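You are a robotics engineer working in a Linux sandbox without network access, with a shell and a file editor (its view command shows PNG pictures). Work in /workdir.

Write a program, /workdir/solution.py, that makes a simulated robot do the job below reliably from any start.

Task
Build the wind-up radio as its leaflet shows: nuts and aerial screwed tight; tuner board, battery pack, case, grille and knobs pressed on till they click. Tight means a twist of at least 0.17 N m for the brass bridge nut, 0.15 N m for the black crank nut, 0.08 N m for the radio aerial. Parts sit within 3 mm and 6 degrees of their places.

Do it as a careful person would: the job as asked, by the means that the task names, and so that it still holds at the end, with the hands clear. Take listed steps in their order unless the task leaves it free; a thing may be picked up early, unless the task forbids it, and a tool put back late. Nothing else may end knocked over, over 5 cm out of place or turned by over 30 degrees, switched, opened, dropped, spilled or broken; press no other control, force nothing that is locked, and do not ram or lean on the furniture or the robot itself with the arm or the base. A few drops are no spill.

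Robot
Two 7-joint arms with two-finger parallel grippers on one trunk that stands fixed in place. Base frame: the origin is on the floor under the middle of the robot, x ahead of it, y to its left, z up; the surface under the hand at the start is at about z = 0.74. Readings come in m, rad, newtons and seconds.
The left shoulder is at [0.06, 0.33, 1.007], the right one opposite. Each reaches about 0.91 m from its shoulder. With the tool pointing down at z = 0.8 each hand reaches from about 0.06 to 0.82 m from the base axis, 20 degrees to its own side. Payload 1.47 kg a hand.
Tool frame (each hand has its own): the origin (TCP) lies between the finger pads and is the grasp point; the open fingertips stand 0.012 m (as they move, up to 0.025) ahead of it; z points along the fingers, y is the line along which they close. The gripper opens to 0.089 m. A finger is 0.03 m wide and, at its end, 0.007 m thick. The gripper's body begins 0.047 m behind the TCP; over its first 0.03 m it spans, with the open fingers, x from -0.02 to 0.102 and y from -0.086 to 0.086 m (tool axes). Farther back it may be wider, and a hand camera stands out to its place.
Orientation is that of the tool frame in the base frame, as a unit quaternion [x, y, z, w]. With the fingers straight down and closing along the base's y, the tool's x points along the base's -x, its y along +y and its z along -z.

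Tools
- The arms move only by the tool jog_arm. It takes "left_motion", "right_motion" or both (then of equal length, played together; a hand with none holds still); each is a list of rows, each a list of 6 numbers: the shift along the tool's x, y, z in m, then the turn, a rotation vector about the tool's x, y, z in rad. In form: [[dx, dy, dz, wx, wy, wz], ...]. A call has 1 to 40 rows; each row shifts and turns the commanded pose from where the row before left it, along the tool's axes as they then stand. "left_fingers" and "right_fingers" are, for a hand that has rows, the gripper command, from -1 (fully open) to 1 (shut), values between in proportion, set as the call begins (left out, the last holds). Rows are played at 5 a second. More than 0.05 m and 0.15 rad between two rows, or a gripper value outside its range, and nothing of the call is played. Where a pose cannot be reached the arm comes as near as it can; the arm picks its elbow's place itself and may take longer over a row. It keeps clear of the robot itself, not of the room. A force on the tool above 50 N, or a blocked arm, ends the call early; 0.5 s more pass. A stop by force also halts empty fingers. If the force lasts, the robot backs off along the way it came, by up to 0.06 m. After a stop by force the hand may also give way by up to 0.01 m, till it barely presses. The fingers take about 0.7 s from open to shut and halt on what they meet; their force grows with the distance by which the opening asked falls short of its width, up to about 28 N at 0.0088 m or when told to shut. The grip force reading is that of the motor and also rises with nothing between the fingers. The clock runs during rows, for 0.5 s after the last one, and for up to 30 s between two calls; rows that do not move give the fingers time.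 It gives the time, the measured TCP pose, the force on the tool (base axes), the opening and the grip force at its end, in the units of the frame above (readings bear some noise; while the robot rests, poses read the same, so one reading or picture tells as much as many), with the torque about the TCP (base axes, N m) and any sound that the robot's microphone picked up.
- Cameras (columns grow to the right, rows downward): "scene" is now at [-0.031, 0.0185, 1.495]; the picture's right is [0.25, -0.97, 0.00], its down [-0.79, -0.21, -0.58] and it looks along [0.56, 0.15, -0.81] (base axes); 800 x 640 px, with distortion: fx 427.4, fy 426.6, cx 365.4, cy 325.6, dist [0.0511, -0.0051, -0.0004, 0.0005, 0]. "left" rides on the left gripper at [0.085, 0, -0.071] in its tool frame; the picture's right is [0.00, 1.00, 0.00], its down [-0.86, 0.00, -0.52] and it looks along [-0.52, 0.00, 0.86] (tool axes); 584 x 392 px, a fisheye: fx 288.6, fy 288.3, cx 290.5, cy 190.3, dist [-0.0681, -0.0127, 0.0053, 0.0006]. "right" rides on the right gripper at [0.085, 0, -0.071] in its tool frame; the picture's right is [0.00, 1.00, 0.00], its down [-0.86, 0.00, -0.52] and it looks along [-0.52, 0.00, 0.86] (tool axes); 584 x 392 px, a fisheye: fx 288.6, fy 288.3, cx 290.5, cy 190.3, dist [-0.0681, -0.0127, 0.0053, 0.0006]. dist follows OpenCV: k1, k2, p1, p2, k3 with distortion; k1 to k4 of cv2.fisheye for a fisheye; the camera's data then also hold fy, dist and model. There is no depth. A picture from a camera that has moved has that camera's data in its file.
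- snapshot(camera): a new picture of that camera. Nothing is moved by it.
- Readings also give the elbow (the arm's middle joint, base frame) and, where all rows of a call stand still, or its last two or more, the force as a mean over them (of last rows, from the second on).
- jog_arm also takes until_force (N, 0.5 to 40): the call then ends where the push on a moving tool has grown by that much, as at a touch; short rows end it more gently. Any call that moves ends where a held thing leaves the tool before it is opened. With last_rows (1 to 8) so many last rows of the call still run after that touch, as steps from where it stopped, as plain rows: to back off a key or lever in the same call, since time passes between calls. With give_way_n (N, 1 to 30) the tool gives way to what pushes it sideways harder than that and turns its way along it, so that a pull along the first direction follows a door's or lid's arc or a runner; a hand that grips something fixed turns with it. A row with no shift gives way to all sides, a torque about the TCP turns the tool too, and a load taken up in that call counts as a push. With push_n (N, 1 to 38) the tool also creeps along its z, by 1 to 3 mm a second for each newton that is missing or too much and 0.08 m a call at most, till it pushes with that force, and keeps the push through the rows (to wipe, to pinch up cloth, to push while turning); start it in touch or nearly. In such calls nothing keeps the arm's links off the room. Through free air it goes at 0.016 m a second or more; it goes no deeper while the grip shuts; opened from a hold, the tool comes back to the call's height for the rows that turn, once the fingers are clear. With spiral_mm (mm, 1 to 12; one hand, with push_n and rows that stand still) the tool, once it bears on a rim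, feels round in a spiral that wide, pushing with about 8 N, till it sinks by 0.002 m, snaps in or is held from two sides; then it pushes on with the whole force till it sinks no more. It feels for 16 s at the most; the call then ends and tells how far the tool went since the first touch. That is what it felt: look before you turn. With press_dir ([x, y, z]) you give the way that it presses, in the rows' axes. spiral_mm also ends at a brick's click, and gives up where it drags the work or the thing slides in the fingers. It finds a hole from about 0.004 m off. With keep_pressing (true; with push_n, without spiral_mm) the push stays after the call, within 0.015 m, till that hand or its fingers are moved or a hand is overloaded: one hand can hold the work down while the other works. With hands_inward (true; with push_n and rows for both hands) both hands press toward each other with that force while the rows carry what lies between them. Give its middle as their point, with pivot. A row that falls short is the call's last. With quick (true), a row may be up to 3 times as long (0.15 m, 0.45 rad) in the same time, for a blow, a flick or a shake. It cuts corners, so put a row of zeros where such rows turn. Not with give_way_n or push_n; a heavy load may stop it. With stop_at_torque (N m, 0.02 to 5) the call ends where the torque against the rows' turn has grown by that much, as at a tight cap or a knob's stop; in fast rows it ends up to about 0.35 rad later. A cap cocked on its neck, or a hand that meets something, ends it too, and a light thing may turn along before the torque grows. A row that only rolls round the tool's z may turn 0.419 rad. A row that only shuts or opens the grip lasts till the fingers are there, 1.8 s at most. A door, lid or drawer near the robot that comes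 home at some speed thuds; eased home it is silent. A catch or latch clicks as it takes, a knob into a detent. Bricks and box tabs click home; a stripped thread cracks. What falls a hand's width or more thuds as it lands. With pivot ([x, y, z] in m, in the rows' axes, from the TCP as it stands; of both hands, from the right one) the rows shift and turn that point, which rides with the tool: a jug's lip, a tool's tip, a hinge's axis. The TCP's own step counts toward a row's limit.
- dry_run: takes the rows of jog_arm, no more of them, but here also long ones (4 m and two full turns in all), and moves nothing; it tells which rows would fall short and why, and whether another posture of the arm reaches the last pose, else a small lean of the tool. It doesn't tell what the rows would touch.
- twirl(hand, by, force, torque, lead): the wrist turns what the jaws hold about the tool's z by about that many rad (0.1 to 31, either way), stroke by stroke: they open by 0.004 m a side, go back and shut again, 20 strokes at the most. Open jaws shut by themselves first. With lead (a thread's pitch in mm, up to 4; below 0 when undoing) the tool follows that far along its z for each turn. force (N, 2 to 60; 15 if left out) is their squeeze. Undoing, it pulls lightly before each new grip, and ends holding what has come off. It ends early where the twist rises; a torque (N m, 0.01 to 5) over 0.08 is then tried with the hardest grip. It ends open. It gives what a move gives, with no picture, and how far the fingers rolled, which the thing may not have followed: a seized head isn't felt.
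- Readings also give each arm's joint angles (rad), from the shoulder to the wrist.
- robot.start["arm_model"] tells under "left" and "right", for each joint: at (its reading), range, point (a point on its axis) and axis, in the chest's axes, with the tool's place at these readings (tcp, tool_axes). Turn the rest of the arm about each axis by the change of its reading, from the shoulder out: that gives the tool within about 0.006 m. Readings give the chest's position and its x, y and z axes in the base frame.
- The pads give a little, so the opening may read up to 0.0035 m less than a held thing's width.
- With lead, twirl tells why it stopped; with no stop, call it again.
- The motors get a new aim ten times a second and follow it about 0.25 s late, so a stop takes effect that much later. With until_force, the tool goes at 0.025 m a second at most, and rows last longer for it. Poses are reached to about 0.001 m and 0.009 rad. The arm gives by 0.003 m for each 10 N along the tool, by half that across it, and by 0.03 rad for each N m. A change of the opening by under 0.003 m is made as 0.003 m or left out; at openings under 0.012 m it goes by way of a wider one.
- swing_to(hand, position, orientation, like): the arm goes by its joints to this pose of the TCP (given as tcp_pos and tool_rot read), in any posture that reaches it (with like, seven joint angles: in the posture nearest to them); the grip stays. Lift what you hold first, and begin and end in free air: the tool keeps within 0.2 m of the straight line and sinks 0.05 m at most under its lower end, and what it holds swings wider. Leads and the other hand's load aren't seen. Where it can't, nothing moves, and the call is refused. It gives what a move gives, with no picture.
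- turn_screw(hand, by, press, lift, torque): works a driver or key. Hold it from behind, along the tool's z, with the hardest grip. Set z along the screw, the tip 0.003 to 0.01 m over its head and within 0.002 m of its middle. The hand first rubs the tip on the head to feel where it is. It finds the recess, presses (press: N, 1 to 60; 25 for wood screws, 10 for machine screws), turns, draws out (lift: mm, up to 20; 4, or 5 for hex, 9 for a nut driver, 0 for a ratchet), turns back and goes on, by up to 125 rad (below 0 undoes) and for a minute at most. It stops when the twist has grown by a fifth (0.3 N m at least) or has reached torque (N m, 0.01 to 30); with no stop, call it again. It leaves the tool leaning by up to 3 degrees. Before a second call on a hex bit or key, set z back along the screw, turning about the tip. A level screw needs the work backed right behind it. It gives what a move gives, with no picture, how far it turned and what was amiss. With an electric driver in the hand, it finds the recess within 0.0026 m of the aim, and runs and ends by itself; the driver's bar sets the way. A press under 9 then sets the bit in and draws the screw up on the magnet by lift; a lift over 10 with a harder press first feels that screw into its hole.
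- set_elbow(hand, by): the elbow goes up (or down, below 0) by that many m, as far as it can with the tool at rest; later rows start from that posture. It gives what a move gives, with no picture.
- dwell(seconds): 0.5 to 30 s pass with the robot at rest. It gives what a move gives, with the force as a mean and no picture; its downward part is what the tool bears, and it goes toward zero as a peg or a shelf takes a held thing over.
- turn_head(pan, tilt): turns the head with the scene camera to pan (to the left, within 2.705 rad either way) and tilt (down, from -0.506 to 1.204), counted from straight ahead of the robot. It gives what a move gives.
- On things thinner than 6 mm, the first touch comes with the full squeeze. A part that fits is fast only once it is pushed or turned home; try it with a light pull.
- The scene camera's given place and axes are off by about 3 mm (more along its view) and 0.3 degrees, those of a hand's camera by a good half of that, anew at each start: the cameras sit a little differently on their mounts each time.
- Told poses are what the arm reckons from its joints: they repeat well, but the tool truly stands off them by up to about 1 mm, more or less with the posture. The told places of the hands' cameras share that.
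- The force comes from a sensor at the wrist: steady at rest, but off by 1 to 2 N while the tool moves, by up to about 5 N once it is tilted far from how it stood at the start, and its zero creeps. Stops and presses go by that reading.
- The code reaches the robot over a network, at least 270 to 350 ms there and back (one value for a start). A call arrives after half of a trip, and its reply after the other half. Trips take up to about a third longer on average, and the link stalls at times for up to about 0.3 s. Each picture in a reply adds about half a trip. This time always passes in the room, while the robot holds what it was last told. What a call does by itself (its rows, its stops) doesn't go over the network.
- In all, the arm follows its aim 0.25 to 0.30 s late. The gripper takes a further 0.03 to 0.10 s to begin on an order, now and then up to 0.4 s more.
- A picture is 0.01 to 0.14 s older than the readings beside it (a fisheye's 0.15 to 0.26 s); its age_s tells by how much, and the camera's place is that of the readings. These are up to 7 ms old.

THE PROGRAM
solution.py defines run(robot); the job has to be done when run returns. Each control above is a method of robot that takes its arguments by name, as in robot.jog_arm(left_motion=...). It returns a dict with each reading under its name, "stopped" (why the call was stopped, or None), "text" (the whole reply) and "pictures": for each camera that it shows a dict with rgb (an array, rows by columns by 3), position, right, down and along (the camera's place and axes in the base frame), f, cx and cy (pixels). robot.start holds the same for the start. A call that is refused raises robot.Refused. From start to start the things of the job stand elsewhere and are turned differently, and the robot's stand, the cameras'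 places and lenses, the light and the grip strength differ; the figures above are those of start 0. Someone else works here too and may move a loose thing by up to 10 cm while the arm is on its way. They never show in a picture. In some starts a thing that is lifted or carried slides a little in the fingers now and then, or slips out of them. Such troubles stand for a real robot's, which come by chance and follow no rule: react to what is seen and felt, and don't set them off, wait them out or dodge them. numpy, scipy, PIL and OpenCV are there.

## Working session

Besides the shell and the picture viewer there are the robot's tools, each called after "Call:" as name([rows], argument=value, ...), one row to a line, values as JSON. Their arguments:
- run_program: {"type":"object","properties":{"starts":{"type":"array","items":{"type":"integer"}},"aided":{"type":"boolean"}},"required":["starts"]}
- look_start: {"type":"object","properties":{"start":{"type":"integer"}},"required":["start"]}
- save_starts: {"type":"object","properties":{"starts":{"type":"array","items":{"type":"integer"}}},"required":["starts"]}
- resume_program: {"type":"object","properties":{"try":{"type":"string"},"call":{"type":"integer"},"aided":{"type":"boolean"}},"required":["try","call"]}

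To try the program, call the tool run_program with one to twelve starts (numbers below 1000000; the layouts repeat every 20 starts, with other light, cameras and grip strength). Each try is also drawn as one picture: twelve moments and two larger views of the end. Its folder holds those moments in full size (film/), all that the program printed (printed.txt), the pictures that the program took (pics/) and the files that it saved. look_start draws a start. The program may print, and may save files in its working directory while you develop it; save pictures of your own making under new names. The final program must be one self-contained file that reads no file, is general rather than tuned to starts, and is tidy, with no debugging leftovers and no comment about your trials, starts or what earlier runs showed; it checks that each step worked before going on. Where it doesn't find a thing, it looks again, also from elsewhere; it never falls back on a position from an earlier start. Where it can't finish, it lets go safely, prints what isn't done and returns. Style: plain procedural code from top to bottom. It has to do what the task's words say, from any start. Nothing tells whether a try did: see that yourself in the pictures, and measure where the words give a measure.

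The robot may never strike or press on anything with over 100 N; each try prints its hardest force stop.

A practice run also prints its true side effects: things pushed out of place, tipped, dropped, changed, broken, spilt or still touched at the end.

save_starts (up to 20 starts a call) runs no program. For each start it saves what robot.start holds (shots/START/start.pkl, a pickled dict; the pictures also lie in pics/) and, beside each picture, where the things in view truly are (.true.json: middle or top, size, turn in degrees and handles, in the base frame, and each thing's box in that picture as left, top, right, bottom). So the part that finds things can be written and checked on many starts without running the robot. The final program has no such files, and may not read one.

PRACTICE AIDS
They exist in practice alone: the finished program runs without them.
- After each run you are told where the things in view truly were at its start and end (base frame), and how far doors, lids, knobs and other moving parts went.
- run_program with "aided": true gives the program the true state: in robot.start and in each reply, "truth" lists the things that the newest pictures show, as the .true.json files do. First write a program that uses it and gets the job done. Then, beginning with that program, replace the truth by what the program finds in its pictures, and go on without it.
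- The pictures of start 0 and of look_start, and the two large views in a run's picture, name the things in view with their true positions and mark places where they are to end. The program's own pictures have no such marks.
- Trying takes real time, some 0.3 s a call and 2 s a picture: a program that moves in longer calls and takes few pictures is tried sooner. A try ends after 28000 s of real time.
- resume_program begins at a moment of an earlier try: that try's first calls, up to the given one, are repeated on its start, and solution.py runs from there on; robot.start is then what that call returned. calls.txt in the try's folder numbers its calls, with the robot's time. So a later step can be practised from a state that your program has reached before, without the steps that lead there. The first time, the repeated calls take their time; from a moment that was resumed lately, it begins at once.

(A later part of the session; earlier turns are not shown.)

```bash
cd /workdir/w; wc -l src/*.py; cat src/e_arm.py
```

```text
   123 src/a_models.py
   164 src/b_geom.py
   115 src/c_fit.py
   348 src/d_find.py
   308 src/e_arm.py
   218 src/f_plan.py
   182 src/g_look.py
   416 src/h_work.py
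   116 src/i_run.py
  1990 total


# ---------------------------------------------------------------------------------------------------- the arms

HANDS = ("left", "right")
SHOULDERS = {"left": np.array([0.06, 0.33, 1.007]), "right": np.array([0.06, -0.33, 1.007])}
MIRRORED = {"left": np.array([-1, 1, -1, 1, -1, 1, -1]), "right": np.ones(7)}
JOINT_LIMITS = np.array([[-2.95, -1.9, -2.95, 0.1, -2.95, -1.55, -2.95], [2.95, 1.95, 2.95, 3.0, 2.95, 3.0, 2.95]])
UPPER_ARM, FOREARM, WRIST = (0.293, 0.0525), (0.3425, 0.0775), (0.2469, 0.076)
ARM_RADIUS = 0.07
OPEN = 0.0888
GAP = 5 * MM


class Trouble(Exception):
    """Something didn't go as planned, so that the program has to look and plan afresh."""


def pointing(yaw, lean=0.0):
    """The tool's axes with its camera on the side of yaw, and the fingers leaning from straight down toward it."""
    return rot([0, 0, yaw]) @ rot([0, -lean, 0]) @ np.diag([1.0, -1.0, -1.0])


def dot(first, second):
    return np.einsum("...i,...i->...", first, second)


def postures(job, hand, tools, ground, rolls=59):
    """The easiest joint angles for each pose of the tool, and their strain (inf where the arm can't get there).

    For each angle of the last joint the others follow in closed form."""
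    roll = np.linspace(-2.9, 2.9, rolls)
    x, y, z, place = (tools[:, None, :3, i] for i in range(4))
    crank = np.sin(roll)[:, None] * y - np.cos(roll)[:, None] * x
    hinge = np.cross(z, crank)
    reach = place + WRIST[1] * crank - WRIST[0] * z - SHOULDERS[hand]
    span, way = length(reach), unit(reach)
    upper, lower = np.hypot(*UPPER_ARM), np.hypot(*FOREARM)
    bend = np.arccos(np.clip((span ** 2 - upper ** 2 - lower ** 2) / (2 * upper * lower), -1, 1))
    rise = np.arctan2(lower * np.sin(bend), upper + lower * np.cos(bend))
    first = rise + np.arctan2(*UPPER_ARM[::-1])
    second = bend - rise + np.arctan2(*FOREARM[::-1])
    across = hinge - dot(way, hinge)[..., None] * way
    swivel = -dot(way, hinge) / (np.tan(second) * length(across) + 1e-12)
    below = np.cross(way, unit(across))
    below *= np.where(below[..., 2:] > 0, -1, 1) * np.sqrt(1 - np.clip(swivel, -1, 1) ** 2)[..., None]
    inward = np.clip(swivel, -1, 1)[..., None] * unit(across) + below
    pivot = np.cross(way, inward)
    upper_axis = np.cos(first)[..., None] * way - np.sin(first)[..., None] * inward
    lower_axis = np.cos(second)[..., None] * way + np.sin(second)[..., None] * inward
    twist = np.arctan2(pivot[..., 2], -np.cross(pivot, upper_axis)[..., 2])
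    side = np.where(np.abs(twist) > np.pi / 2, -1, 1)
    joints = np.stack([np.arctan2(side * upper_axis[..., 1], side * upper_axis[..., 0]),
                       side * np.arccos(np.clip(upper_axis[..., 2], -1, 1)), np.arctan(np.tan(twist)), first + second,
                       np.arctan2(-dot(hinge, np.cross(pivot, lower_axis)), dot(hinge, pivot)),
                       np.arctan2(-dot(crank, lower_axis), dot(z, lower_axis)), roll + 0 * span], -1)
    elbow = SHOULDERS[hand] + upper * (np.cos(rise)[..., None] * way - np.sin(rise)[..., None] * inward)
    wrist = SHOULDERS[hand] + reach
    apart = np.minimum(length((wrist - SHOULDERS[hand] * [1, -1, 1])[..., :2]) - 0.2, length(wrist[..., :2] + [0.05, 0]) - 0.15)
    possible = ((np.abs(swivel) < 1) & (span < upper + lower - 0.012) & (arm_room(job, elbow, wrist, ground) > 0) & (apart > 0)
                & ((joints > JOINT_LIMITS[0]) & (joints < JOINT_LIMITS[1])).all(-1))
    strain = np.where(possible, 2 * pivot[..., 2] ** 2 + 0.15 * joints[..., 4] ** 2 + (np.maximum(span - 0.595, 0) / 0.025) ** 2
                      + 6 * np.maximum(np.abs(roll) - 2.4, 0) ** 2 + (np.maximum(0.26 - span, 0) / 0.04) ** 2
                      + 2 * np.clip(-joints[..., 5], 0, 0.5), np.inf)
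    return joints[np.arange(len(tools)), strain.argmin(1)] * MIRRORED[hand], strain.min(1)


def limb(job, hand, joints):
    """The tool's pose, the elbow and the wrist at these joint angles."""
    model = job.arm_model[hand]
    moved, points = frame(job.reading["chest position"]), []
    for point, axis, change in zip(np.array(model["point"]), unit(np.array(model["axis"])), joints - model["at"]):
        points.append(carry(moved, point))
        moved = moved @ turned(np.eye(4), axis * change, point)
    return moved @ frame(model["tcp"], np.transpose(model["tool_axes"])), points[3], points[5]


def terrain(job, without=None):
    """The heights of all that stands about, widened by 2, 7 and 16 mm for the hand and by its radius for the arm."""
    top = heights([thing for thing in job.things if thing is not without and thing is not job.held])
    return [widened(top, margin * MM) for margin in (2, 7, 16)] + [cv2.dilate(top, np.ones((51, 51)))]


def above(field, points):
    return points[..., 2] - field[cells(points)]


def arm_room(job, elbow, wrist, ground):
    """How far the arm stays from the wall beside the table, and from what stands on the table."""
    return np.minimum.reduce([elbow[..., 1] - job.wall, wrist[..., 1] - job.wall, above(ground[3], wrist),
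                              above(ground[3], (elbow + 2 * wrist) / 3), above(ground[3], elbow)]) - ARM_RADIUS


def lattice(solids, step):
    """Points all over the faces of these blocks."""
    points = []
    for _, x, y, z0, z1, a, b, _ in solids:
        low, high = np.array([x - a, y - b, z0]), np.array([x + a, y + b, z1])
        grid = np.stack(np.meshgrid(*(np.linspace(0, 1, int(size / step) + 2) for size in high - low)), -1).reshape(-1, 3)
        points.append(low + grid[(grid % 1 == 0).any(1)] * (high - low))
    return np.concatenate(points)


@functools.cache
def hand_points(width, gap=GAP):
    """Points on the fingers, from where they hold this width to where they have let it go, and on the rest of the hand."""
    half, tip, gap = width / MM / 2, tip_reach(width) / MM, gap / MM
    tips = [solid for side in (-1, 1) for solid in (
        block("black", 29.4, 7.8 + gap, tip - 38, tip, y=side * (half + 3.9 + gap / 2)),
        block("black", 20, 0, tip - 38, tip - 13, y=side * (half + gap + 12.5)))]
    rest = [block("black", 24, 2 * (half + gap + 20), -47, tip - 40, y=0), block("black", 24, 2 * half + 2 * gap + 100, -80, tip - 55),
            block("white", 42, 106, -110, -47), block("white", 78, 104, -170, -110), block("white", 90, 90, -250, -170),
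            block("black", 20, 28, -125, -75, x=-48), block("black", 36, 46, -110, -57, x=84),
            block("black", 46, 40, -170, -90, x=43)]
    rest = lattice(rest, 14 * MM)
    return lattice(tips, 6.5 * MM), rest[(np.abs(rest[:, 1]) > width / 2) | (rest[:, 2] < -46 * MM)]


def skin(solids):
    """Points on the solids' edges, and all over their flat faces."""
    return np.concatenate([edges(solids, 10 * MM)[0], *(lattice([solid], 20 * MM) for solid in solids if solid[0])])


SKINS = {kind: skin(solids) for kind, solids in SHAPES.items()}


def placed(poses, points):
    return points @ poses[:, :3, :3].transpose(0, 2, 1) + poses[:, None, :3, 3]


def crowding(job, tools, width, ground):
    """For each pose of the tool, how near the hand comes to other things: 0 if not at all, inf if it would touch."""
    tips, rest = (placed(tools, points) for points in hand_points(width))
    touching = (above(ground[0], tips).min(1) < 0.9 * MM) | (above(ground[1], rest).min(1) < 4 * MM)
    return np.where(touching | (rest[..., 1].min(1) < job.wall + 0.015), np.inf,
                    0.8 * (above(ground[1], tips).min(1) < 0) + 0.3 * (above(ground[2], tips).min(1) < 0)
                    + 0.6 * (above(ground[2], rest).min(1) < 9 * MM))


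def act(job, control, **arguments):
    """Works one of the robot's controls and notes the readings."""
    job.reading.update(getattr(job.robot, control)(**arguments))
    for sound in re.findall(r"\b(snap|click|pop)\b", job.reading["text"]):
        job.clicked = sound != "pop"
    if job.held and opening(job, job.held.hand) < job.held.width / 2:
        thing, job.held = job.held, None
        pose = tool(job, thing.hand) @ thing.in_hand
        thing.pose, thing.sure = raised(pose, TABLE - bottom(thing.kind, pose)), False
        raise Trouble(f"the {thing.kind} slipped out of the fingers")


def tool(job, hand):
    return frame(job.reading[f"{hand}_tcp_pos"], Rotation.from_quat(job.reading[f"{hand}_tool_rot"]).as_matrix())


def opening(job, hand):
    return job.reading[f"{hand}_grip_width"]


def straight(start, end, step=0.04, yaw=0.0, turn=0.13):
    """Poses on the straight way from start to end, without the start, at most a step and a turn apart. Of the whole
    turn, yaw is made about the vertical."""
    way, rest = (end - start)[:3, 3], rotvec(rot(-yaw * UP) @ end[:3, :3] @ start[:3, :3].T)
    count = int(max(length(way) / step, length(rest + yaw * UP) / turn)) + 1
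    return [frame(start[:3, 3] + share * way, rot(share * yaw * UP) @ rot(share * rest) @ start[:3, :3])
            for share in np.arange(1, count + 1) / count]


def rows(start, poses):
    steps = [inverse(before) @ after for before, after in zip([start, *poses], poses)]
    return np.array([[*step[:3, 3], *rotvec(step)] for step in steps]).tolist()


def follow(job, hand, start, poses, width=None, **options):
    """Moves the hand, which stands at start, through the poses; width sets the fingers as it begins."""
    if width is not None:
        options[f"{hand}_fingers"] = float(np.clip(1 - 2 * width / OPEN, -1, 1))
    for first in range(0, len(poses), 40):
        act(job, "jog_arm", **{f"{hand}_motion": rows(start, poses)[first:first + 40]}, **options)
        if job.reading["stopped"]:
            return False
    return True


def move(job, hand, goal, step=0.04, **options):
    """Moves the hand straight to the pose. Tells whether nothing stopped it."""
    return follow(job, hand, tool(job, hand), straight(tool(job, hand), goal, step), **options)


def set_fingers(job, hand, width):
    follow(job, hand, np.eye(4), [np.eye(4)], width)


def in_reach(job, hand, start, poses):
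    return "short" not in job.robot.dry_run(**{f"{hand}_motion": rows(start, poses)})["text"]


def arrived(job, hand, goal):
    error = inverse(goal) @ tool(job, hand)
    return length(error[:3, 3]) < 6 * MM and length(rotvec(error)) < 0.05


def outline(job, hand, tools):
    """Points on the hand and its load at these poses of the tool."""
    points = [*hand_points(round(opening(job, hand), 2), 0.0)]
    if job.held and job.held.hand == hand:
        points.append(carry(job.held.in_hand, SKINS[job.held.kind]))
    return placed(np.array(tools), np.concatenate(points))


def headroom(job, hand, tools, ground):
    """How far the hand and its load stay above everything at these poses of the tool (0 if they come near the wall)."""
    points = outline(job, hand, tools)
    return above(ground[2], points).min() * (points[..., 1].min() > job.wall + 0.012)


def glide(job, hand, goal, ground):
    """Takes the hand up, straight across as low as is clear, and down to the goal. Tells whether the arm can."""
    here = tool(job, hand)
    turn = (goal @ inverse(here))[:2, :2]
    shortest = np.arctan2(turn[1, 0] - turn[0, 1], np.trace(turn))
    for yaw in (shortest, shortest - np.copysign(2 * np.pi, shortest)):
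        for height in min(here[2, 3], goal[2, 3]) + np.arange(0, 0.3, 0.015):
            start, end = (raised(pose, max(height - pose[2, 3], 0)) for pose in (here, goal))
            way = [start, *straight(start, end, yaw=yaw)]
            if headroom(job, hand, way, ground) > 0.012:
                break
        else:
            continue
        if np.isfinite(postures(job, hand, np.array(way), ground)[1]).all() and max(pose[2, 2] for pose in way) < -0.3:
            way = straight(here, start) + way[1:] + straight(end, goal)
            if in_reach(job, hand, here, way[:-1][::len(way) // 39 + 1] + way[-1:]):
                follow(job, hand, here, way)
                return arrived(job, hand, goal)
    return False


def perch(job, hand, pose, extra, ground):
    """The pose raised till the hand may sink in a swing and still pass over the parts, and drawn in to be in reach."""
    tallest = max([carry(thing.pose, HULLS[thing.kind])[:, 2].max() for thing in job.things if thing.kind != "leaflet"] + [TABLE])
    rise = max(tallest + 0.06 - outline(job, hand, [pose])[..., 2].min(), 0) + extra
    inward, shares = unit((SHOULDERS[hand] - pose[:3, 3]) * [1, 1, 0]), np.linspace(0, 0.9, 7)
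    poses = np.array([shifted(pose, rise * (UP + share * inward)) for share in shares])
    return poses[(np.minimum(postures(job, hand, poses, ground)[1], 99) + 3 * shares).argmin()]


def legs(tools):
    """The numbers of the poses at which a swing through these poses is broken, so that each leg is nearly straight."""
    places, ends = tools[:, :3, 3], [0]
    for last in range(2, len(places)):
        leg = places[ends[-1]:last + 1]
        stray = length(leg[:, None] - np.linspace(leg[0], leg[-1], 20)).min(1).max()
        if stray > 0.16 or leg[:, 2].min() < leg[[0, -1], 2].min() - 0.035:
            ends.append(last - 1)
    return ends[1:] + [len(places) - 1]


def swing(job, hand, goal, ground):
    """Takes the hand up till the way is clear, by its joints over the goal, and down to it."""
    here, joints = tool(job, hand), np.array(job.reading[f"{hand}_joint angles"])
    least = min(arm_room(job, *limb(job, hand, joints)[1:], ground), 0) - 5 * MM
    for extra in np.arange(0, 0.25, 0.04):
        start, end = (perch(job, hand, pose, extra * (pose[2, 3] < 1.1), ground) for pose in (here, goal))
        (standing, lifted, last), strain = postures(job, hand, np.array([here, start, end]), ground, 233)
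        first = joints + (lifted - standing) * (np.isfinite(strain[:2]).all() and np.abs(lifted - standing).max() < 1)
        way = np.linspace(first, last, 21)
        tools, elbows, wrists = map(np.array, zip(*(limb(job, hand, angles) for angles in way)))
        if np.isfinite(strain[2]) and headroom(job, hand, tools, ground) > 0.04 and arm_room(job, elbows, wrists, ground).min() > least:
            break
    else:
        return False
    if not arrived(job, hand, start):
        halfway = raised(here, (start - here)[2, 3] / 2)
        follow(job, hand, here, straight(here, halfway) + straight(halfway, start))
    tools[-1] = end
    try:
        for number in legs(tools):
            act(job, "swing_to", hand=hand, position=tools[number, :3, 3].tolist(),
                orientation=Rotation.from_matrix(tools[number, :3, :3]).as_quat().tolist(), like=way[number].tolist())
            if job.reading["stopped"]:
                return False
    except job.robot.Refused:
        return False
    return arrived(job, hand, goal) or arrived(job, hand, end) and glide(job, hand, goal, ground)


PARKED = {"left": frame([0.2, 0.6, 1.12], pointing(1.1)), "right": frame([0.33, -0.31, 1.38], pointing(0, 0.9))}
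READY = {"left": frame([0.45, 0.3, TABLE], pointing(0)), "right": frame([0.45, -0.18, TABLE], pointing(0))}


def park(job, hand):
    if not arrived(job, hand, PARKED[hand]):
        travel(job, hand, PARKED[hand], make_way=False)


def travel(job, hand, goal, make_way=True):
    """Takes the hand through free air to the goal, once the other one is out of the way. A load is kept low."""
    if make_way:
        park(job, HANDS[hand == "left"])
        job.busy = hand
    ground = terrain(job)
    near = length((goal - tool(job, hand))[:3, 3]) < 0.12 and length(rotvec(goal @ inverse(tool(job, hand)))) < 0.6
    ways = (glide, swing) if near or job.held else (swing, glide)
    if any(way(job, hand, goal, ground) for way in ways):
        return
    for stop in (perch(job, hand, READY[hand], 0 if job.held else 0.12, ground), goal):
        if not any(way(job, hand, stop, ground) for way in ways):
            raise Trouble("the hand found no way")
```

```bash
cd /workdir/w; cat src/f_plan.py; cat devrun.py hooks.py exp_full.py
```

```text
# ---------------------------------------------------------------------------------------------------- planning


def step(kind, x, y, z, entry, slack=4.5, finish="set"):
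    """A part's place on the chassis, the height at which it first meets what takes it, how far over its place it may
    come to rest when lightly set in (all in mm), and how it is made fast."""
    return SimpleNamespace(kind=kind, place=frame(np.array([x, y, z]) * MM), entry=(entry - z) * MM, slack=slack * MM, finish=finish)


STEPS = [step("dynamo", 41.2, 35, 11.7, 21.5), step("drum", -50, 35, 12, 111),
         step("cream gear", -15, 35, 11.7, 54.5), step("red gear", 15, 35, 11.7, 54.5),
         step("spacer", -92, 35, 11.7, 64.5), step("spacer", 74, 35, 11.7, 64.5), step("bridge", -9, 35, 47, 111),
         step("brass nut", -92, 35, 53, 64.5, 8.7, "screw"), step("brass nut", 74, 35, 53, 64.5, 8.7, "screw"),
         step("battery", 94, -35, 12, 27.7, 12, "press"), step("tuner", 20, -35, 23.7, 32.5, 4.5, "press"),
         step("speaker", -68, -35, 11.7, 21.5), step("case", 0, 0, 11.7, 52, 4.5, "press"),
         step("knob", -3, -31, 75.3, 85, 5, "press"), step("knob", 43, -31, 75.3, 85, 5, "press"),
         step("grille", -68, -35, 75, 80.7, 4.6, "press"), step("crank", -50, 35, 92, 111),
         step("aerial", 98, 45, 75.7, 85.7, 7.2, "screw"), step("black nut", -50, 35, 101, 111, 8, "screw")]

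# Where a part may be pinched: the width, the direction of the pads' faces in degrees from its x, the upright line
# (x, y, z0, z1) midway between the pads in mm, and how much speaks against it.
HANDLES = {"dynamo": [(27.6, 0, 0, 0, 0, 21.8, 0)], "drum": [(16, 0, 0, 0, 14, 80, 0)], "spacer": [(15.6, 0, 0, 0, 0, 35.2, 0)],
           "cream gear": [(42.8, 0, 0, 0, 15, 24, 0), (12.8, 0, 0, 0, 24, 34.2, 0.5), (17.6, 0, 0, 0, 0, 15, 0.5)],
           "red gear": [(38.4, 0, 0, 0, 24, 33, 0), (13.2, 0, 0, 0, 0, 14.5, 0.5)], "bridge": [(26, 0, 1, 0, 0, 6, 0)],
           "brass nut": [(24, 0, 0, 0, 3, 14.2, 0)], "black nut": [(24.6, 0, 0, 0, 0, 16, 0)],
           "battery": [(28, 0, -2, 0, 1, 49, 0), (28, 0, 2, 0, 1, 49, 0), (14, 90, 0, 0, 1, 49, 0.3)],
           "tuner": [(64.4, 90, -0.7, 4, 3, 17.6, 0), (51.6, 90, 0, 4, 20, 61, 0.5), (19.6, 90, -23, 4, 4.5, 19.6, 2),
                     (16.8, 90, 23, 4, 4.5, 17.6, 2.5)], "case": [(20, 0, 0, 16.5, 63, 78, 0)],
           "speaker": [(55.6, 0, 0, 0, 41.7, 48.3, 0), (32, 0, 0, 0, 0, 20, 0)],
           "knob": [(24.8, 0, 0, 0, 0, 15.8, 0)], "grille": [(57.8, 0, 0, 0, 0, 12.3, 0)],
           "crank": [(23.6, 0, 0, 0, 0, 8.6, 0), (13.4, 0, 26, 0, 0, 8.4, 0.5), (67.4, 90, 21.9, 0, 0, 8.4, 4)],
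           "aerial": [(15.4, 0, 0, 0, 10, 31, 0), (5.6, 0, 0, 0, 31, 84, 0.5)]}
# From what slant, in degrees, a part that is let go on the table still comes to stand upright.
SLANTS = {"dynamo": 30, "drum": 20, "cream gear": 10, "red gear": 5, "spacer": 10, "brass nut": 20, "black nut": 25,
          "tuner": 35, "speaker": 10, "knob": 25, "grille": 75, "crank": 25, "bridge": 0, "case": 0}
PAD = np.array([14.7, 36]) * MM
PAD_PLACES = [(0, 1.3), (0, 5), (0, 9), (-11, 4), (11, 4), (-7, 7), (7, 7)]
REGRIP = 5.0


@functools.cache
def grips(kind):
    """All ways to hold this kind of thing: the tool's poses in its frame, the widths, and how insecure they are."""
    poses, widths, costs = [], [], []
    for width, side, x, y, z0, z1, dislike in HANDLES[kind]:
        tip, line = tip_reach(width * MM), np.linspace([x, y, z0], [x, y, z1], 40) * MM
        corners = np.array(list(itertools.product((-PAD[0], PAD[0]), np.array([-1, 1]) * (width / 2 * MM + GAP), [tip])))
        anchors = np.linspace([x, y, z0 + 3], [x, y, z1 - 3], int(np.clip((z1 - z0) / 3, 2, 5))) * MM
        for yaw, lean in itertools.product((side, side + 180), range(0, 360, 10)):
            axes = pointing(np.radians(yaw), np.radians(lean))
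            for anchor, (aside, depth) in itertools.product(anchors, PAD_PLACES):
                pose = frame(anchor - axes @ [aside * MM, 0, tip - depth * MM], axes)
                touch, hull = carry(inverse(pose), line), carry(inverse(pose), HULLS[kind])
                held = (z1 - z0) * np.mean((np.abs(touch[:, 0]) < PAD[0] - MM) & (np.abs(touch[:, 2] - tip + PAD[1] / 2) < PAD[1] / 2))
                beyond = np.abs(hull[:, 1]) - width / 2 * MM
                in_the_way = ((beyond > 0.6 * MM) & (np.abs(hull[:, 0]) < PAD[0] + 1.5 * MM)
                              & ((beyond < GAP + 0.015) | (hull[:, 2] < tip - 0.035)))
                if (held > min(6.5, 0.65 * (z1 - z0)) and (depth > 2 or lean % 180 == 0) and hull[:, 2].min() > -43 * MM
                        and not (in_the_way & (hull[:, 2] < tip + MM)).any()
                        and clearance(SHAPES[kind], carry(pose, corners)).min() > MM):
                    poses.append(pose)
                    widths.append(width * MM)
                    costs.append(dislike + 0.03 * abs(aside) + 6 / min(held, 20) + 0.5 / depth + 0.6 * (lean > 0))
    return SimpleNamespace(poses=np.array(poses), widths=np.array(widths), costs=np.array(costs))


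def spins(kind):
    """The turns about its axis that leave a thing looking the same."""
    count = 24 if kind in ROUND else 2 if kind == "battery" else 1
    return np.array([frame(axes=rot([0, 0, 2 * np.pi * i / count])) for i in range(count)])


def levelled(kind, pose):
    """The pose of a round thing spun till its y is level."""
    return pose @ frame(axes=rot([0, 0, np.arctan2(pose[2, 1], pose[2, 0]) * (kind in ROUND)]))


def backed(tools, by):
    return tools @ frame([0, 0, -by])


def awkwardness(job, kind, poses, chosen, ground):
    """For each pose of the thing and each chosen grip: the tool's pose, and how much it leans and is crowded."""
    tools = (poses[:, None] @ grips(kind).poses[chosen]).reshape(-1, 4, 4)
    widths = np.tile(grips(kind).widths[chosen], len(poses))
    lean = np.arccos(np.clip(-tools[:, 2, 2], -1, 1))
    cost = np.where((lean < 1.13) & (np.abs(tools[:, 2, 1]) < 0.5), 1.2 * lean ** 2 + 6 * tools[:, 2, 1] ** 2, np.inf)
    for width, back in itertools.product(set(widths), (0, 0.02, 0.04)):
        rows = np.flatnonzero(np.isfinite(cost) & (widths == width) & ((lean > 0.1) | (back == 0)))
        for some in np.array_split(rows, len(rows) // 300 + 1):
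            cost[some] += crowding(job, backed(tools[some], back), width, ground) * (0.1 if back else 1)
    return tools, cost


def effort(job, kind, poses, chosen, ground, rise=0.09):
    """What it costs each hand, at each pose of the thing and by each chosen grip, to hold it there and lift it."""
    tools, cost = awkwardness(job, kind, poses, chosen, ground)
    costs, rows = np.tile(cost, (2, 1)), np.flatnonzero(np.isfinite(cost))
    for (side, hand), some in itertools.product(enumerate(HANDS), np.array_split(rows, len(rows) // 500 + 1)):
        costs[side, some] += np.maximum(*(postures(job, hand, there, ground)[1] for there in (
            tools[some], frame([0, 0, rise]) @ tools[some]))) / 2
    return costs.reshape(2, len(poses), len(chosen))


def layings(kind):
    """The ways to put a thing down: its axes when let go, the number of the rest that it falls into, and the risk."""
    ways = []
    stands = [rest @ spin[:3, :3] for rest in rests(kind)[kind not in SLANTS:] for spin in spins(kind)[::12 if kind in ROUND else 1]]
    for number, stand in enumerate(stands):
        upright = stand[2, 2] > 0.99
        most = SLANTS[kind] if upright else 0 if stand[2, 2] < -0.99 else 20
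        for slant, axis in itertools.product(range(-most, most + 1, 5), np.eye(3)[kind in ROUND:2]):
            ways.append((rot(np.radians(slant) * axis) @ stand, number, 2 * (slant / (most + 5)) ** 2 + 1.5 * (not upright)))
    return stands, *map(np.array, zip(*ways))


def free_spots(job, thing, goal):
    """Some roomy places on the table on the way from the thing to its goal, and what speaks against each."""
    free = job.open_ground & job.table & (heights([other for other in job.things if other is not thing]) < TABLE + MM)
    room = cv2.distanceTransform(np.uint8(free), cv2.DIST_L2, 5)[::5, ::5].ravel() * CELL - min(RADII[thing.kind], 0.035)
    places = GROUND[::5, ::5].reshape(-1, 2)
    cost = np.where(room > 0.012, 25 * np.maximum(0.06 - room, 0) + 8 * np.maximum(np.abs(places[:, 0] - 0.45) - 0.13, 0)
                    + 2 * length(places - thing.pose[:2, 3]) + 3 * length(places - goal[:2, 3]), np.inf)
    spots = []
    while len(spots) < 14 and np.isfinite(cost.min()):
        spots.append((places[cost.argmin()], cost.min()))
        cost[length(places - spots[-1][0]) < 0.065] = np.inf
    return spots


def seats(job, step):
    """The poses in which a part sits rightly."""
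    return job.chassis.pose @ step.place @ spins(step.kind)


def final_effort(job, step, ground):
    """For each hand and grip, what it costs to put the part in. Under a press, it slides up between the fingers."""
    grip = grips(step.kind)
    lean = np.arccos(np.clip(-grip.poses[:, 2, 2], -1, 1))
    allowed = np.flatnonzero(lean < (0.55 if step.kind in SLANTS else 1.13))
    poses = frame([0, 0, -3 * MM if step.finish == "press" else -0.5 * MM]) @ seats(job, step)
    costs = np.full((2, len(lean)), np.inf)
    costs[:, allowed] = effort(job, step.kind, poses, allowed, ground, step.entry + 0.045).min(1)
    return costs + grip.costs + 2 * lean


def plan(job, thing, step, failures):
    """How to go on with a part: the hand, the grip's number, the part's pose as that grip sees it, and the pose in
    which to lay it down afresh (None if it goes straight to its place). It shuns what is like the failures, each a
    hand and a pose of its tool."""
    kind, ground, grip = thing.kind, terrain(job, thing), grips(thing.kind)
    poses = levelled(kind, thing.pose) @ spins(kind)[:12 if kind in ROUND else 1]
    final = final_effort(job, step, ground)
    whims = np.zeros((2, len(poses), len(grip.costs)))
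    for hand, failed in failures:
        likeness = np.einsum("pij,gjk,ik->pg", poses[:, :3, :3], grip.poses[:, :3, :3], failed[:3, :3])
        whims[HANDS.index(hand)] += 0.5 + 2.5 * np.exp(3 * (likeness - 3)) + 0.5 * job.random.random(likeness.shape)
    chosen = np.flatnonzero(np.isfinite(final).any(0))
    direct = effort(job, kind, poses, chosen, ground) + whims[..., chosen] + final[:, None, chosen]
    best = (np.inf, None)
    if np.isfinite(direct).any():
        side, spin, number = np.unravel_index(direct.argmin(), direct.shape)
        best = (direct.min(), (HANDS[side], chosen[number], poses[spin], None))
    if best[0] > final.min() + REGRIP + 3:
        best = min(best, detour(job, thing, step, poses, final, whims, ground), key=lambda way: way[0])
    if best[1] is None:
        raise Trouble(f"no way was found to take the {kind}")
    return best[1]


def detour(job, thing, step, poses, final, whims, ground):
    """The cost and the plan of the best way to lay a part down so that it can be taken better."""
    kind, grip = thing.kind, grips(thing.kind)
    stands, axes, outcomes, risks = layings(kind)
    every, bare = np.arange(len(grip.costs)), [np.full_like(ground[0], TABLE)] * 4

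    def on_bare_table(attitudes):
        lying = np.array([resting(kind, attitude, (0.5, 0.2), TABLE) for attitude in attitudes])
        return awkwardness(job, kind, lying, every, bare)[1].reshape(len(lying), -1)

    taking, laying, onward = on_bare_table(stands), on_bare_table(axes) + risks[:, None] + grip.costs + REGRIP, final
    for _ in range(3):
        prospects = laying + (taking + onward.min(0)).min(1)[outcomes, None]
        onward = np.minimum(final, prospects.min(0) + REGRIP)
    chosen = np.flatnonzero(np.isfinite(prospects.min(0)))
    first = effort(job, kind, poses, chosen, ground) + whims[..., chosen]
    spots = free_spots(job, thing, seats(job, step)[0])
    yaws = rot(np.outer(np.arange(12) * np.pi / 6, UP))

    def all_over(attitude):
        lying = np.array([resting(kind, yaw @ attitude, (0, 0), TABLE) for yaw in yaws])
        return np.concatenate([frame([*place, 0]) @ lying for place, _ in spots])

    @functools.cache
    def afterwards(outcome):
        costs = taking[outcome] + onward
        numbers = np.unique(np.argsort(costs + 0.3 * job.random.random(costs.shape))[:, :8])
        costs = (effort(job, kind, all_over(stands[outcome]), numbers, ground) + onward[:, None, numbers]).min((0, 2))
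        costs = costs.reshape(len(spots), -1) + [[cost] for _, cost in spots]
        return (costs.min(1).repeat(len(yaws)) if kind in ROUND and abs(stands[outcome][2, 2]) > 0.99 else costs.ravel())

    best, hopes = (np.inf, None), first.min(1) + prospects.min(0)[chosen]
    for side, column in zip(*np.unravel_index(np.argsort(hopes.ravel())[:40], hopes.shape)):
        if not spots or hopes[side, column] > best[0] - 4 or np.isinf(hopes[side, column]):
            break
        number, start = chosen[column], poses[first[side, :, column].argmin()]
        for way in np.argsort(prospects[:, number])[:4]:
            if np.isfinite(prospects[way, number]):
                lying = all_over(axes[way])
                turn = np.trace(lying[:, :3, :3] @ start[:3, :3].T, axis1=1, axis2=2)
                costs = (effort(job, kind, lying, [number], ground)[side, :, 0] + afterwards(outcomes[way]) + 0.15 * (3 - turn)
                         + first[side, :, column].min() + risks[way] + grip.costs[number] + REGRIP)
                costs[(ground[2][cells(placed(lying, SKINS[kind]))] > TABLE + MM).any(1)] = np.inf
                if costs.min() < best[0]:
                    best = (costs.min(), (HANDS[side], number, start, lying[costs.argmin()]))
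    return best
import os
os.environ['OMP_NUM_THREADS']=os.environ['OPENBLAS_NUM_THREADS']='1'
import sys,traceback
exec(compile(open('/workdir/w/lib.py').read(),'lib','exec'))
cv2.setNumThreads(1)
REAL=sys.stdout
D=SimpleNamespace(n=0,t=0,views=0,job=None,cpu=0,last=None)
def log(*a): print('%4d %6.1f'%(D.n,D.t),*a,flush=True)
def say(*a): log('##',*a); print(*a,file=REAL,flush=True)
class Proxy:
    def __init__(s,r): s.r=r; s.start=r.start; s.Refused=r.Refused
    def __getattr__(s,name):
        def call(**k):
            try: r=getattr(s.r,name)(**k)
            except s.r.Refused as e: D.n+=1; log('REFUSED',name,e); raise
            if name=='dry_run':
                D.n+=1
                if 'short' in r['text']: log(' . dry_run',r['text'][:200].replace('\n',' '))
                return r
            D.n+=1; D.t=r.get('t',D.t); D.last=r
            h=k.get('hand') or ('left' if 'left_motion' in k else 'right' if 'right_motion' in k else None)
            ex=[l for l in r['text'].split('\n') if l.strip() and not l.startswith(('left_','right_','t:','chest','head pan')) and 'joints allow' not in l]
            ex=[l.replace("the force on the tool changed by as much as was asked; the commanded pose now lies on the row's line, as far along as the tool got",'touch') for l in ex]
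            if name not in('snapshot','dwell'):
                a={x:(len(y) if 'motion' in x else np.round(y,3)) for x,y in k.items() if x not in('hand','position','orientation','like')}
                log(' .',name,h,' '.join(f'{x.replace(h+"_","") if h else x}={y}' for x,y in a.items()),*([(np.array(r[h+'_tcp_pos'])*1e3).round(1),'F',r[h+'_force'],'Tz',r[h+'_ft_torque'][2],'w%.1f'%(r[h+'_grip_width']*1e3)] if h else []),' | '.join(ex)[:400])
            return r
        return call
def dump(job,name):
    pickle.dump((D.n,{k:v for k,v in vars(job).items() if k not in('robot',)}|{'reading':{k:v for k,v in job.reading.items() if k!='pictures'}}),open(name+'.pkl','wb')); log('saved',name)
def restore(robot,path):
    n,d=pickle.load(open(path,'rb')); job=SimpleNamespace(**d); job.robot=robot; D.n=n
    for t in job.things:
        if t.step: t.step=next(s for s in STEPS if s.kind==t.step.kind and np.allclose(s.place[:2,3],t.step.place[:2,3],atol=.002))
    return job
def wrap(name,before=None,after=None):
    f=globals()[name]
    def g(*a,**k):
        c=before(*a,**k) if before else None
        try: r=f(*a,**k)
        except Trouble as e:
            if after: after(c,e,*a,**k)
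            raise
        if after: after(c,r,*a,**k)
        return r
    globals()[name]=g
def keep(view,tag,**info):
    D.views+=1; v={k:x for k,x in vars(view).items() if k in('axes','tool','eye','dist','focus','centre','width','screens')}; v['rgb']=(view.rgb*255).round().astype(np.uint8)
    os.makedirs('v',exist_ok=True); pickle.dump((v,info),open(f'v/{D.n:04d}_{tag}.pkl','wb'))
def brief(t): return '%s%s tilt%.0f c%.1f s%.2f%s'%(t.kind,(middle(t.kind,t.pose)*1e3).round(),np.degrees(tilt(t.pose)),t.colour,t.share,'' if t.sure else '?')
def diff(a,b): e=inverse(a)@b; return '%s %s'%((e[:3,3]*1e3).round(1),np.degrees(rotvec(e)).round(1))
def lean(T): return round(np.degrees(np.arctan2(T[2,0],-T[2,2])))
def gdesc(kind,n):
    g=grips(kind); P=g.poses[n]; w=g.widths[n]; tip=carry(P,[0,0,tip_reach(w)])*1e3
    return 'w%.0f th%.0f tip%s'%(w*1e3,np.degrees(np.arctan2(P[2,0],-P[2,2])),tip.round())
exec(compile(open('/workdir/w/hooks.py').read(),'hooks','exec'))
def run(robot):
    sys.stdout=open('log.txt','w')
    try:
        exec(compile(open('/workdir/w/exp.py').read(),'exp','exec'),globals()); experiment(Proxy(robot))
    except BaseException: say(traceback.format_exc()[-900:])
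    finally: log('cpu %.0f'%time.process_time()); sys.stdout=REAL
def _plan(c,r,job,t,st,*a):
    if isinstance(r,Trouble): return log('plan failed',brief(t))
    h,n,P,L=r; G=grips(t.kind).poses[n]; log('plan',brief(t),h,gdesc(t.kind,n),'pick',lean(P@G),*(['put',lean(L@G),'tilt%.0f'%np.degrees(tilt(L)),L[:2,3]] if L is not None else []),'%.0fs'%(time.process_time()-c))
wrap('plan',lambda *a:time.process_time(),_plan)
def _conf(c,r,job,t,vs,*a):
    log('refit',brief(t),((middle(t.kind,t.pose)-middle(t.kind,c))*1e3).round(1))
    for i,v in enumerate(vs): keep(v,('seat' if t.step else 'pick')+str(i),kind=t.kind,before=c,after=t.pose)
wrap('refit',lambda job,t,*a:t.pose,_conf)
def _load(c,r,job,v): t=job.held; log('load',t.kind,'%.2f'%t.share,t.scores,((carry(t.in_hand,MIDDLES[t.kind])-carry(c,MIDDLES[t.kind]))*1e3).round(1),np.degrees(rotvec(t.in_hand@inverse(c))).round(1)); v.load=(t.kind,c,t.in_hand)
wrap('sight_load',lambda job,v:job.held.in_hand,_load)
def _radio(c,r,job,v,*a): log('radio','%.2f'%job.chassis.share,diff(c,r) if not isinstance(r,Trouble) else r); keep(v,'radio',solids=assembly(job),before=c,after=r,load=getattr(v,'load',None))
wrap('sight_radio',lambda job,v,*a:job.chassis.pose,_radio)
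def _rec(c,r,job,views,*a):
    log('recognised',*[brief(t)+';' for t in job.things[c:]],'missing',missing(job))
    for i,v in enumerate(views): keep(v,f'look{i}',things=[(t.kind,t.pose) for t in job.things],new=c)
wrap('recognise',lambda job,*a:len(job.things),_rec)
wrap('examine',lambda job,p,r:log('examine',p,r))
wrap('height_over',None,lambda c,r,*a:log('height %.1f'%(r*1e3)))
def _co(job,st): i=[s is st for s in STEPS].index(True); dump(job,f's{i}'); log('====',i,st.kind); return D.t
wrap('carry_out',_co,lambda c,r,job,st:log('==== end',st.kind,r,'%.0fs'%(D.t-c)))
wrap('find_radio',lambda job:log('find_radio'))
wrap('tighten',lambda job,t,*a:log('tighten'),lambda c,r,*a:log('tighten ->',r))
_print=print
def print(*a,**k):
    if k: return _print(*a,**k)
    _print('%4d %6.1f !!'%(D.n,D.t),*a,flush=True); D.troubles.append('%d %s'%(D.n,a[0]))
D.troubles=[]
wrap('best_arc',None,lambda c,r,*a:log('arc',*([r[0],round(np.degrees(r[2]))] if not isinstance(r,Trouble) else [r])))
def experiment(robot):
    job=new_job(robot)
    if take_stock(job):
        for step in STEPS:
            if not carry_out(job,step): break
    dump(job,'end'); leave(job)
    say('undone',[s.kind for s in STEPS if not is_done(job,s)],'troubles',D.troubles[:12])
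```

```bash
cd /workdir/w; cat src/g_look.py; cat src/i_run.py
```

```text
# ---------------------------------------------------------------------------------------------------- looking

SURVEY = [("left", 0.37, 0.5), ("left", 0.63, 0.5), ("left", 0.63, 0.24), ("left", 0.37, 0.24),
          ("right", 0.37, -0.3), ("right", 0.63, -0.3), ("right", 0.63, -0.03), ("right", 0.37, -0.03)]
AIM = np.array([-np.sin(0.42), 0, np.cos(0.42)])


def photograph(job, hand):
    act(job, "dwell", seconds=0.5)
    return make_view(job.robot.snapshot(camera=hand)["pictures"][hand], opening(job, hand), job.offsets[hand])


def open_wide(job, hand):
    if opening(job, hand) < OPEN - 2 * MM:
        set_fingers(job, hand, OPEN)


def camera_at(eye, axes):
    """The pose of the tool with these axes that has its camera here."""
    return frame(eye - axes @ CAMERA[:3, 3], axes)


def look_round(job, place, distance, count):
    """Pictures of a place from several sides, taken by the hand that gets there best."""
    ground = terrain(job)
    ways = list(itertools.product(np.arange(12) * np.pi / 6, (-0.25, 0.1, 0.5, 0.9), (0, 0.05, 0.11)))
    tools = np.array([camera_at(place - (distance + more) * pointing(yaw, lean) @ AIM, pointing(yaw, lean)) for yaw, lean, more in ways])
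    eyes = placed(tools, CAMERA[None, :3, 3])[:, 0]
    hidden = (above(ground[0], place + np.linspace(0.25, 1, 16)[:, None, None] * (eyes - place)) < 0).any(0)
    cost = crowding(job, frame([0, 0, -0.02]) @ tools, OPEN, ground) + 4 * hidden + [20 * more for _, _, more in ways]
    costs = [cost + postures(job, hand, tools, ground)[1] for hand in HANDS]
    side = np.argmin([np.sort(np.minimum(cost, 20))[:20].mean() - 0.5 * (hand == job.busy) for hand, cost in zip(HANDS, costs)])
    hand, cost, views = HANDS[side], costs[side], []
    open_wide(job, hand)
    while len(views) < count and np.isfinite(cost.min()):
        turn = 3 - np.trace(tools[:, :3, :3] @ tool(job, hand)[:3, :3].T, axis1=1, axis2=2)
        best = (cost + 0.2 * turn).argmin()
        try:
            travel(job, hand, tools[best])
            views.append(photograph(job, hand))
            cost += 8 * np.exp(-(length(unit(eyes - place) - unit(eyes[best] - place)) / 0.6) ** 2)
        except Trouble:
            cost[length(eyes - eyes[best]) < 0.06] = np.inf
        cost[best] = np.inf
    return views


def missing(job):
    """The kinds of the parts whose whereabouts aren't known."""
    kinds = [step.kind for step in STEPS]
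    for thing in job.things:
        if thing.kind in kinds:
            kinds.remove(thing.kind)
    return kinds


def loose(job):
    return [thing for thing in job.things if thing.kind not in ("chassis", "rack", "leaflet") and not thing.step]


def on_radio(job, thing):
    return (np.abs(carry(inverse(job.chassis.pose), middle(thing.kind, thing.pose))[:2]) < SHAPES["chassis"][0, 5:7]).all()


def bare(job):
    """The cells of the ground over which no loose part is known to lie."""
    return heights(loose(job)) < TABLE + MM


def forget(job, things):
    job.things = [thing for thing in job.things if not any(thing is other for other in things)]


def recognise(job, views, allowed, hints=()):
    """Looks in the views for the missing parts, for as long as more of them turn up."""
    hints = [*hints, *(("aerial", rack.pose @ AERIAL_IN_RACK) for rack in job.things if rack.kind == "rack")]
    hints = [(kind, pose) for kind, pose in hints if allowed[cells(middle(kind, pose))]]
    for view in views:
        study(view, job.table, job.things)
    for count in (4, 10, 10):
        wanted = missing(job)
        if identify(wanted, views, allowed & bare(job), job.things, count, hints) == wanted and count > 4:
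            break
        hints = []


def examine(job, place, radius):
    """Looks closely at all that lies about a place."""
    views = look_round(job, place, 0.13 + 1.1 * radius, 3)
    near = [thing for thing in loose(job) if length((middle(thing.kind, thing.pose) - place)[:2]) < radius]
    forget(job, near)
    known = len(job.things)
    recognise(job, views, job.open_ground & (length(GROUND - place[:2]) < radius + 0.01), [(thing.kind, thing.pose) for thing in near])
    for thing in job.things[known:]:
        thing.sure = length((middle(thing.kind, thing.pose) - place)[:2]) < 0.07
        if thing.kind == "battery":
            thing.sure &= find_contacts(job, thing, views)


def find_contacts(job, battery, views):
    """Turns the battery's pose end for end if the contacts are at its other end. Tells whether the views are clear."""
    centre = middle("battery", battery.pose)
    for view in views:
        study(view, job.table, [thing for thing in job.things if thing is not battery])
    poses = np.array([battery.pose, turned(battery.pose, np.pi * battery.pose[:3, 0], centre)])
    gain = merits("battery", poses, evidence(views, centre, RADII["battery"], 20000))[0]
    battery.pose = poses[gain.argmax()]
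    return np.ptp(gain) > 6e-6


def survey(job, afresh):
    """Takes pictures all over the table, from above; afresh, it takes them from other places than before."""
    views = []
    for hand, x, y in SURVEY:
        eye = [x, y, 1.1] + bool(afresh) * job.random.uniform([-0.07, -0.07, -0.03], [0.03, 0.07, 0])
        tools = np.array([camera_at(eye, pointing(yaw, lean)) for yaw in (0, -0.3, 0.3) for lean in (0.54, 0.35, 0.15)])
        strain = postures(job, hand, tools, terrain(job))[1] + 0.5 * np.arange(len(tools))
        open_wide(job, hand)
        travel(job, hand, tools[strain.argmin()])
        views.append(photograph(job, hand))
        views[-1].hand = hand
    return views


def find_furnishings(job, views):
    """Checks the cameras' places, and finds the table and the large things on it."""
    for hand in HANDS:
        own = [view for view in views if view.hand == hand]
        error = np.median([camera_error(view) for view in own], 0)
        job.offsets[hand] = job.offsets[hand] + error
        for view in own:
            view.eye = view.eye + view.tool[:3, :3] @ error
    job.table, job.things = find_table(views), []
    job.wall = GROUND[job.table][:, 1].min() - 0.035
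    for view in views:
        study(view, job.table, [])
    identify(["leaflet"], views, job.table, job.things, 2)
    job.open_ground = open_ground(job.table, job.things[0] if job.things else None)
    if "chassis" in identify(["case", "chassis", "rack"], views, job.open_ground, job.things, 2):
        raise Trouble("the chassis wasn't found")
    job.chassis = next(thing for thing in job.things if thing.kind == "chassis")
    job.chassis.sure = True


def find_parts(job, views):
    """Finds the missing parts in the survey's pictures, and looks closely where those leave a doubt."""
    unvisited = job.open_ground.copy()
    for _ in range(4):
        recognise(job, views, unvisited)
        for thing in loose(job):
            thing.sure = thing.sure or credible(thing, 0.5) and tilt(thing.pose) < 0.02
        places = [middle(thing.kind, thing.pose) for thing in loose(job) if not thing.sure and not credible(thing, 0.7)]
        places = [place for place in places if unvisited[cells(place)]] or [
            np.append(place, floors_at(kind, place, job.things)[0] + 0.015) for kind in dict.fromkeys(missing(job))
            for place in likely_places(kind, views, unvisited & bare(job), 1)]
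        for place in places:
            if unvisited[cells(place)]:
                examine(job, place, 0.05)
                unvisited &= length(GROUND - place[:2]) > 0.04
        if not missing(job):
            return


def find(job, kind):
    """A loose part of this kind whose pose is well known; one that lies on the radio comes first. One that is gone
    is looked for nearby, then everywhere."""
    for _ in range(4):
        things = sorted((thing for thing in loose(job) if thing.kind == kind),
                        key=lambda thing: (not on_radio(job, thing), not thing.sure))
        if things and things[0].sure:
            return things[0]
        if not things:
            find_parts(job, survey(job, True))
            continue
        place = middle(kind, things[0].pose)
        for radius in (0.05, 0.13):
            examine(job, place, radius + RADII[kind] * (kind in ("case", "bridge")))
            if kind not in missing(job):
                break
    raise Trouble(f"the {kind} wasn't found")


# ---------------------------------------------------------------------------------------------------- the job


def new_job(robot):
    return SimpleNamespace(robot=robot, reading=dict(robot.start), arm_model=robot.start["arm_model"], things=[], held=None,
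                           chassis=None, clicked=False, wall=-0.45, offsets={hand: np.zeros(3) for hand in HANDS}, busy="left",
                           random=np.random.default_rng(0))


def seated(job, step):
    return next((thing for thing in job.things if thing.step is step), None)


def is_done(job, step):
    return bool(seated(job, step) and seated(job, step).fast)


def tidy_up(job):
    """After trouble: lays a load back where it was taken, and finds the radio again if it may have moved."""
    if job.held:
        lay_down(job, job.held.pose)
    if not job.chassis.sure:
        find_radio(job)


def fetch(job, step, failures):
    """Takes a part for this step, laying it down afresh till it is held as it goes in."""
    for _ in range(4):
        thing = find(job, step.kind)
        hand, number, pose, laying = plan(job, thing, step, failures)
        failures.append((hand, pose @ grips(step.kind).poses[number]))
        take(job, thing, hand, number, pose)
        if laying is None:
            return thing
        lay_down(job, laying)
        failures.pop()
    raise Trouble(f"the {step.kind} still lies badly")


def work_on(job, step, failures):
    """Takes a step of the leaflet from wherever it stands to its end."""
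    thing = seated(job, step)
    in_fingers = thing is None
    if in_fingers:
        thing = fetch(job, step, failures)
        put_in(job, step)
    else:
        come_near(job, thing)
        inspect(job, thing)
    if step.finish == "press":
        press(job, thing, in_fingers)
    elif step.finish == "screw":
        screw(job, thing, in_fingers)
    else:
        if in_fingers:
            withdraw(job, thing)
            inspect(job, thing)
        thing.fast = True


def come_near(job, thing):
    look_round(job, middle(thing.kind, thing.pose), 0.13 + RADII[thing.kind], 1)
    thing.hand = job.busy


def carry_out(job, step):
    """Tries a step till it is done. Tells whether it is."""
    failures = []
    for _ in range(10):
        try:
            tidy_up(job)
            work_on(job, step, failures)
        except (Trouble, job.robot.Refused) as trouble:
            print(f"{step.kind}: {trouble}")
        if is_done(job, step):
            return True
    return False


def take_stock(job):
    """Finds the things on the table. Tells whether the chassis is among them."""
    for attempt in range(3):
        try:
            views = survey(job, attempt)
            find_furnishings(job, views)
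            find_parts(job, views)
            return True
        except (Trouble, job.robot.Refused) as trouble:
            print(trouble)
    return False


def leave(job):
    """Puts down what is still held, and takes the hands away from the table."""
    for _ in range(3):
        try:
            if job.held:
                lay_down(job, job.held.pose)
            for hand in sorted(HANDS, key=lambda hand: hand != job.busy):
                park(job, hand)
            return
        except (Trouble, job.robot.Refused) as trouble:
            print(trouble)


def run(robot):
    job = new_job(robot)
    if take_stock(job):
        for step in STEPS:
            if not carry_out(job, step):
                break
    leave(job)
    undone = [step.kind for step in STEPS if not is_done(job, step)]
    print("Not done: " + ", ".join(undone) if undone else "The radio is built.")
```

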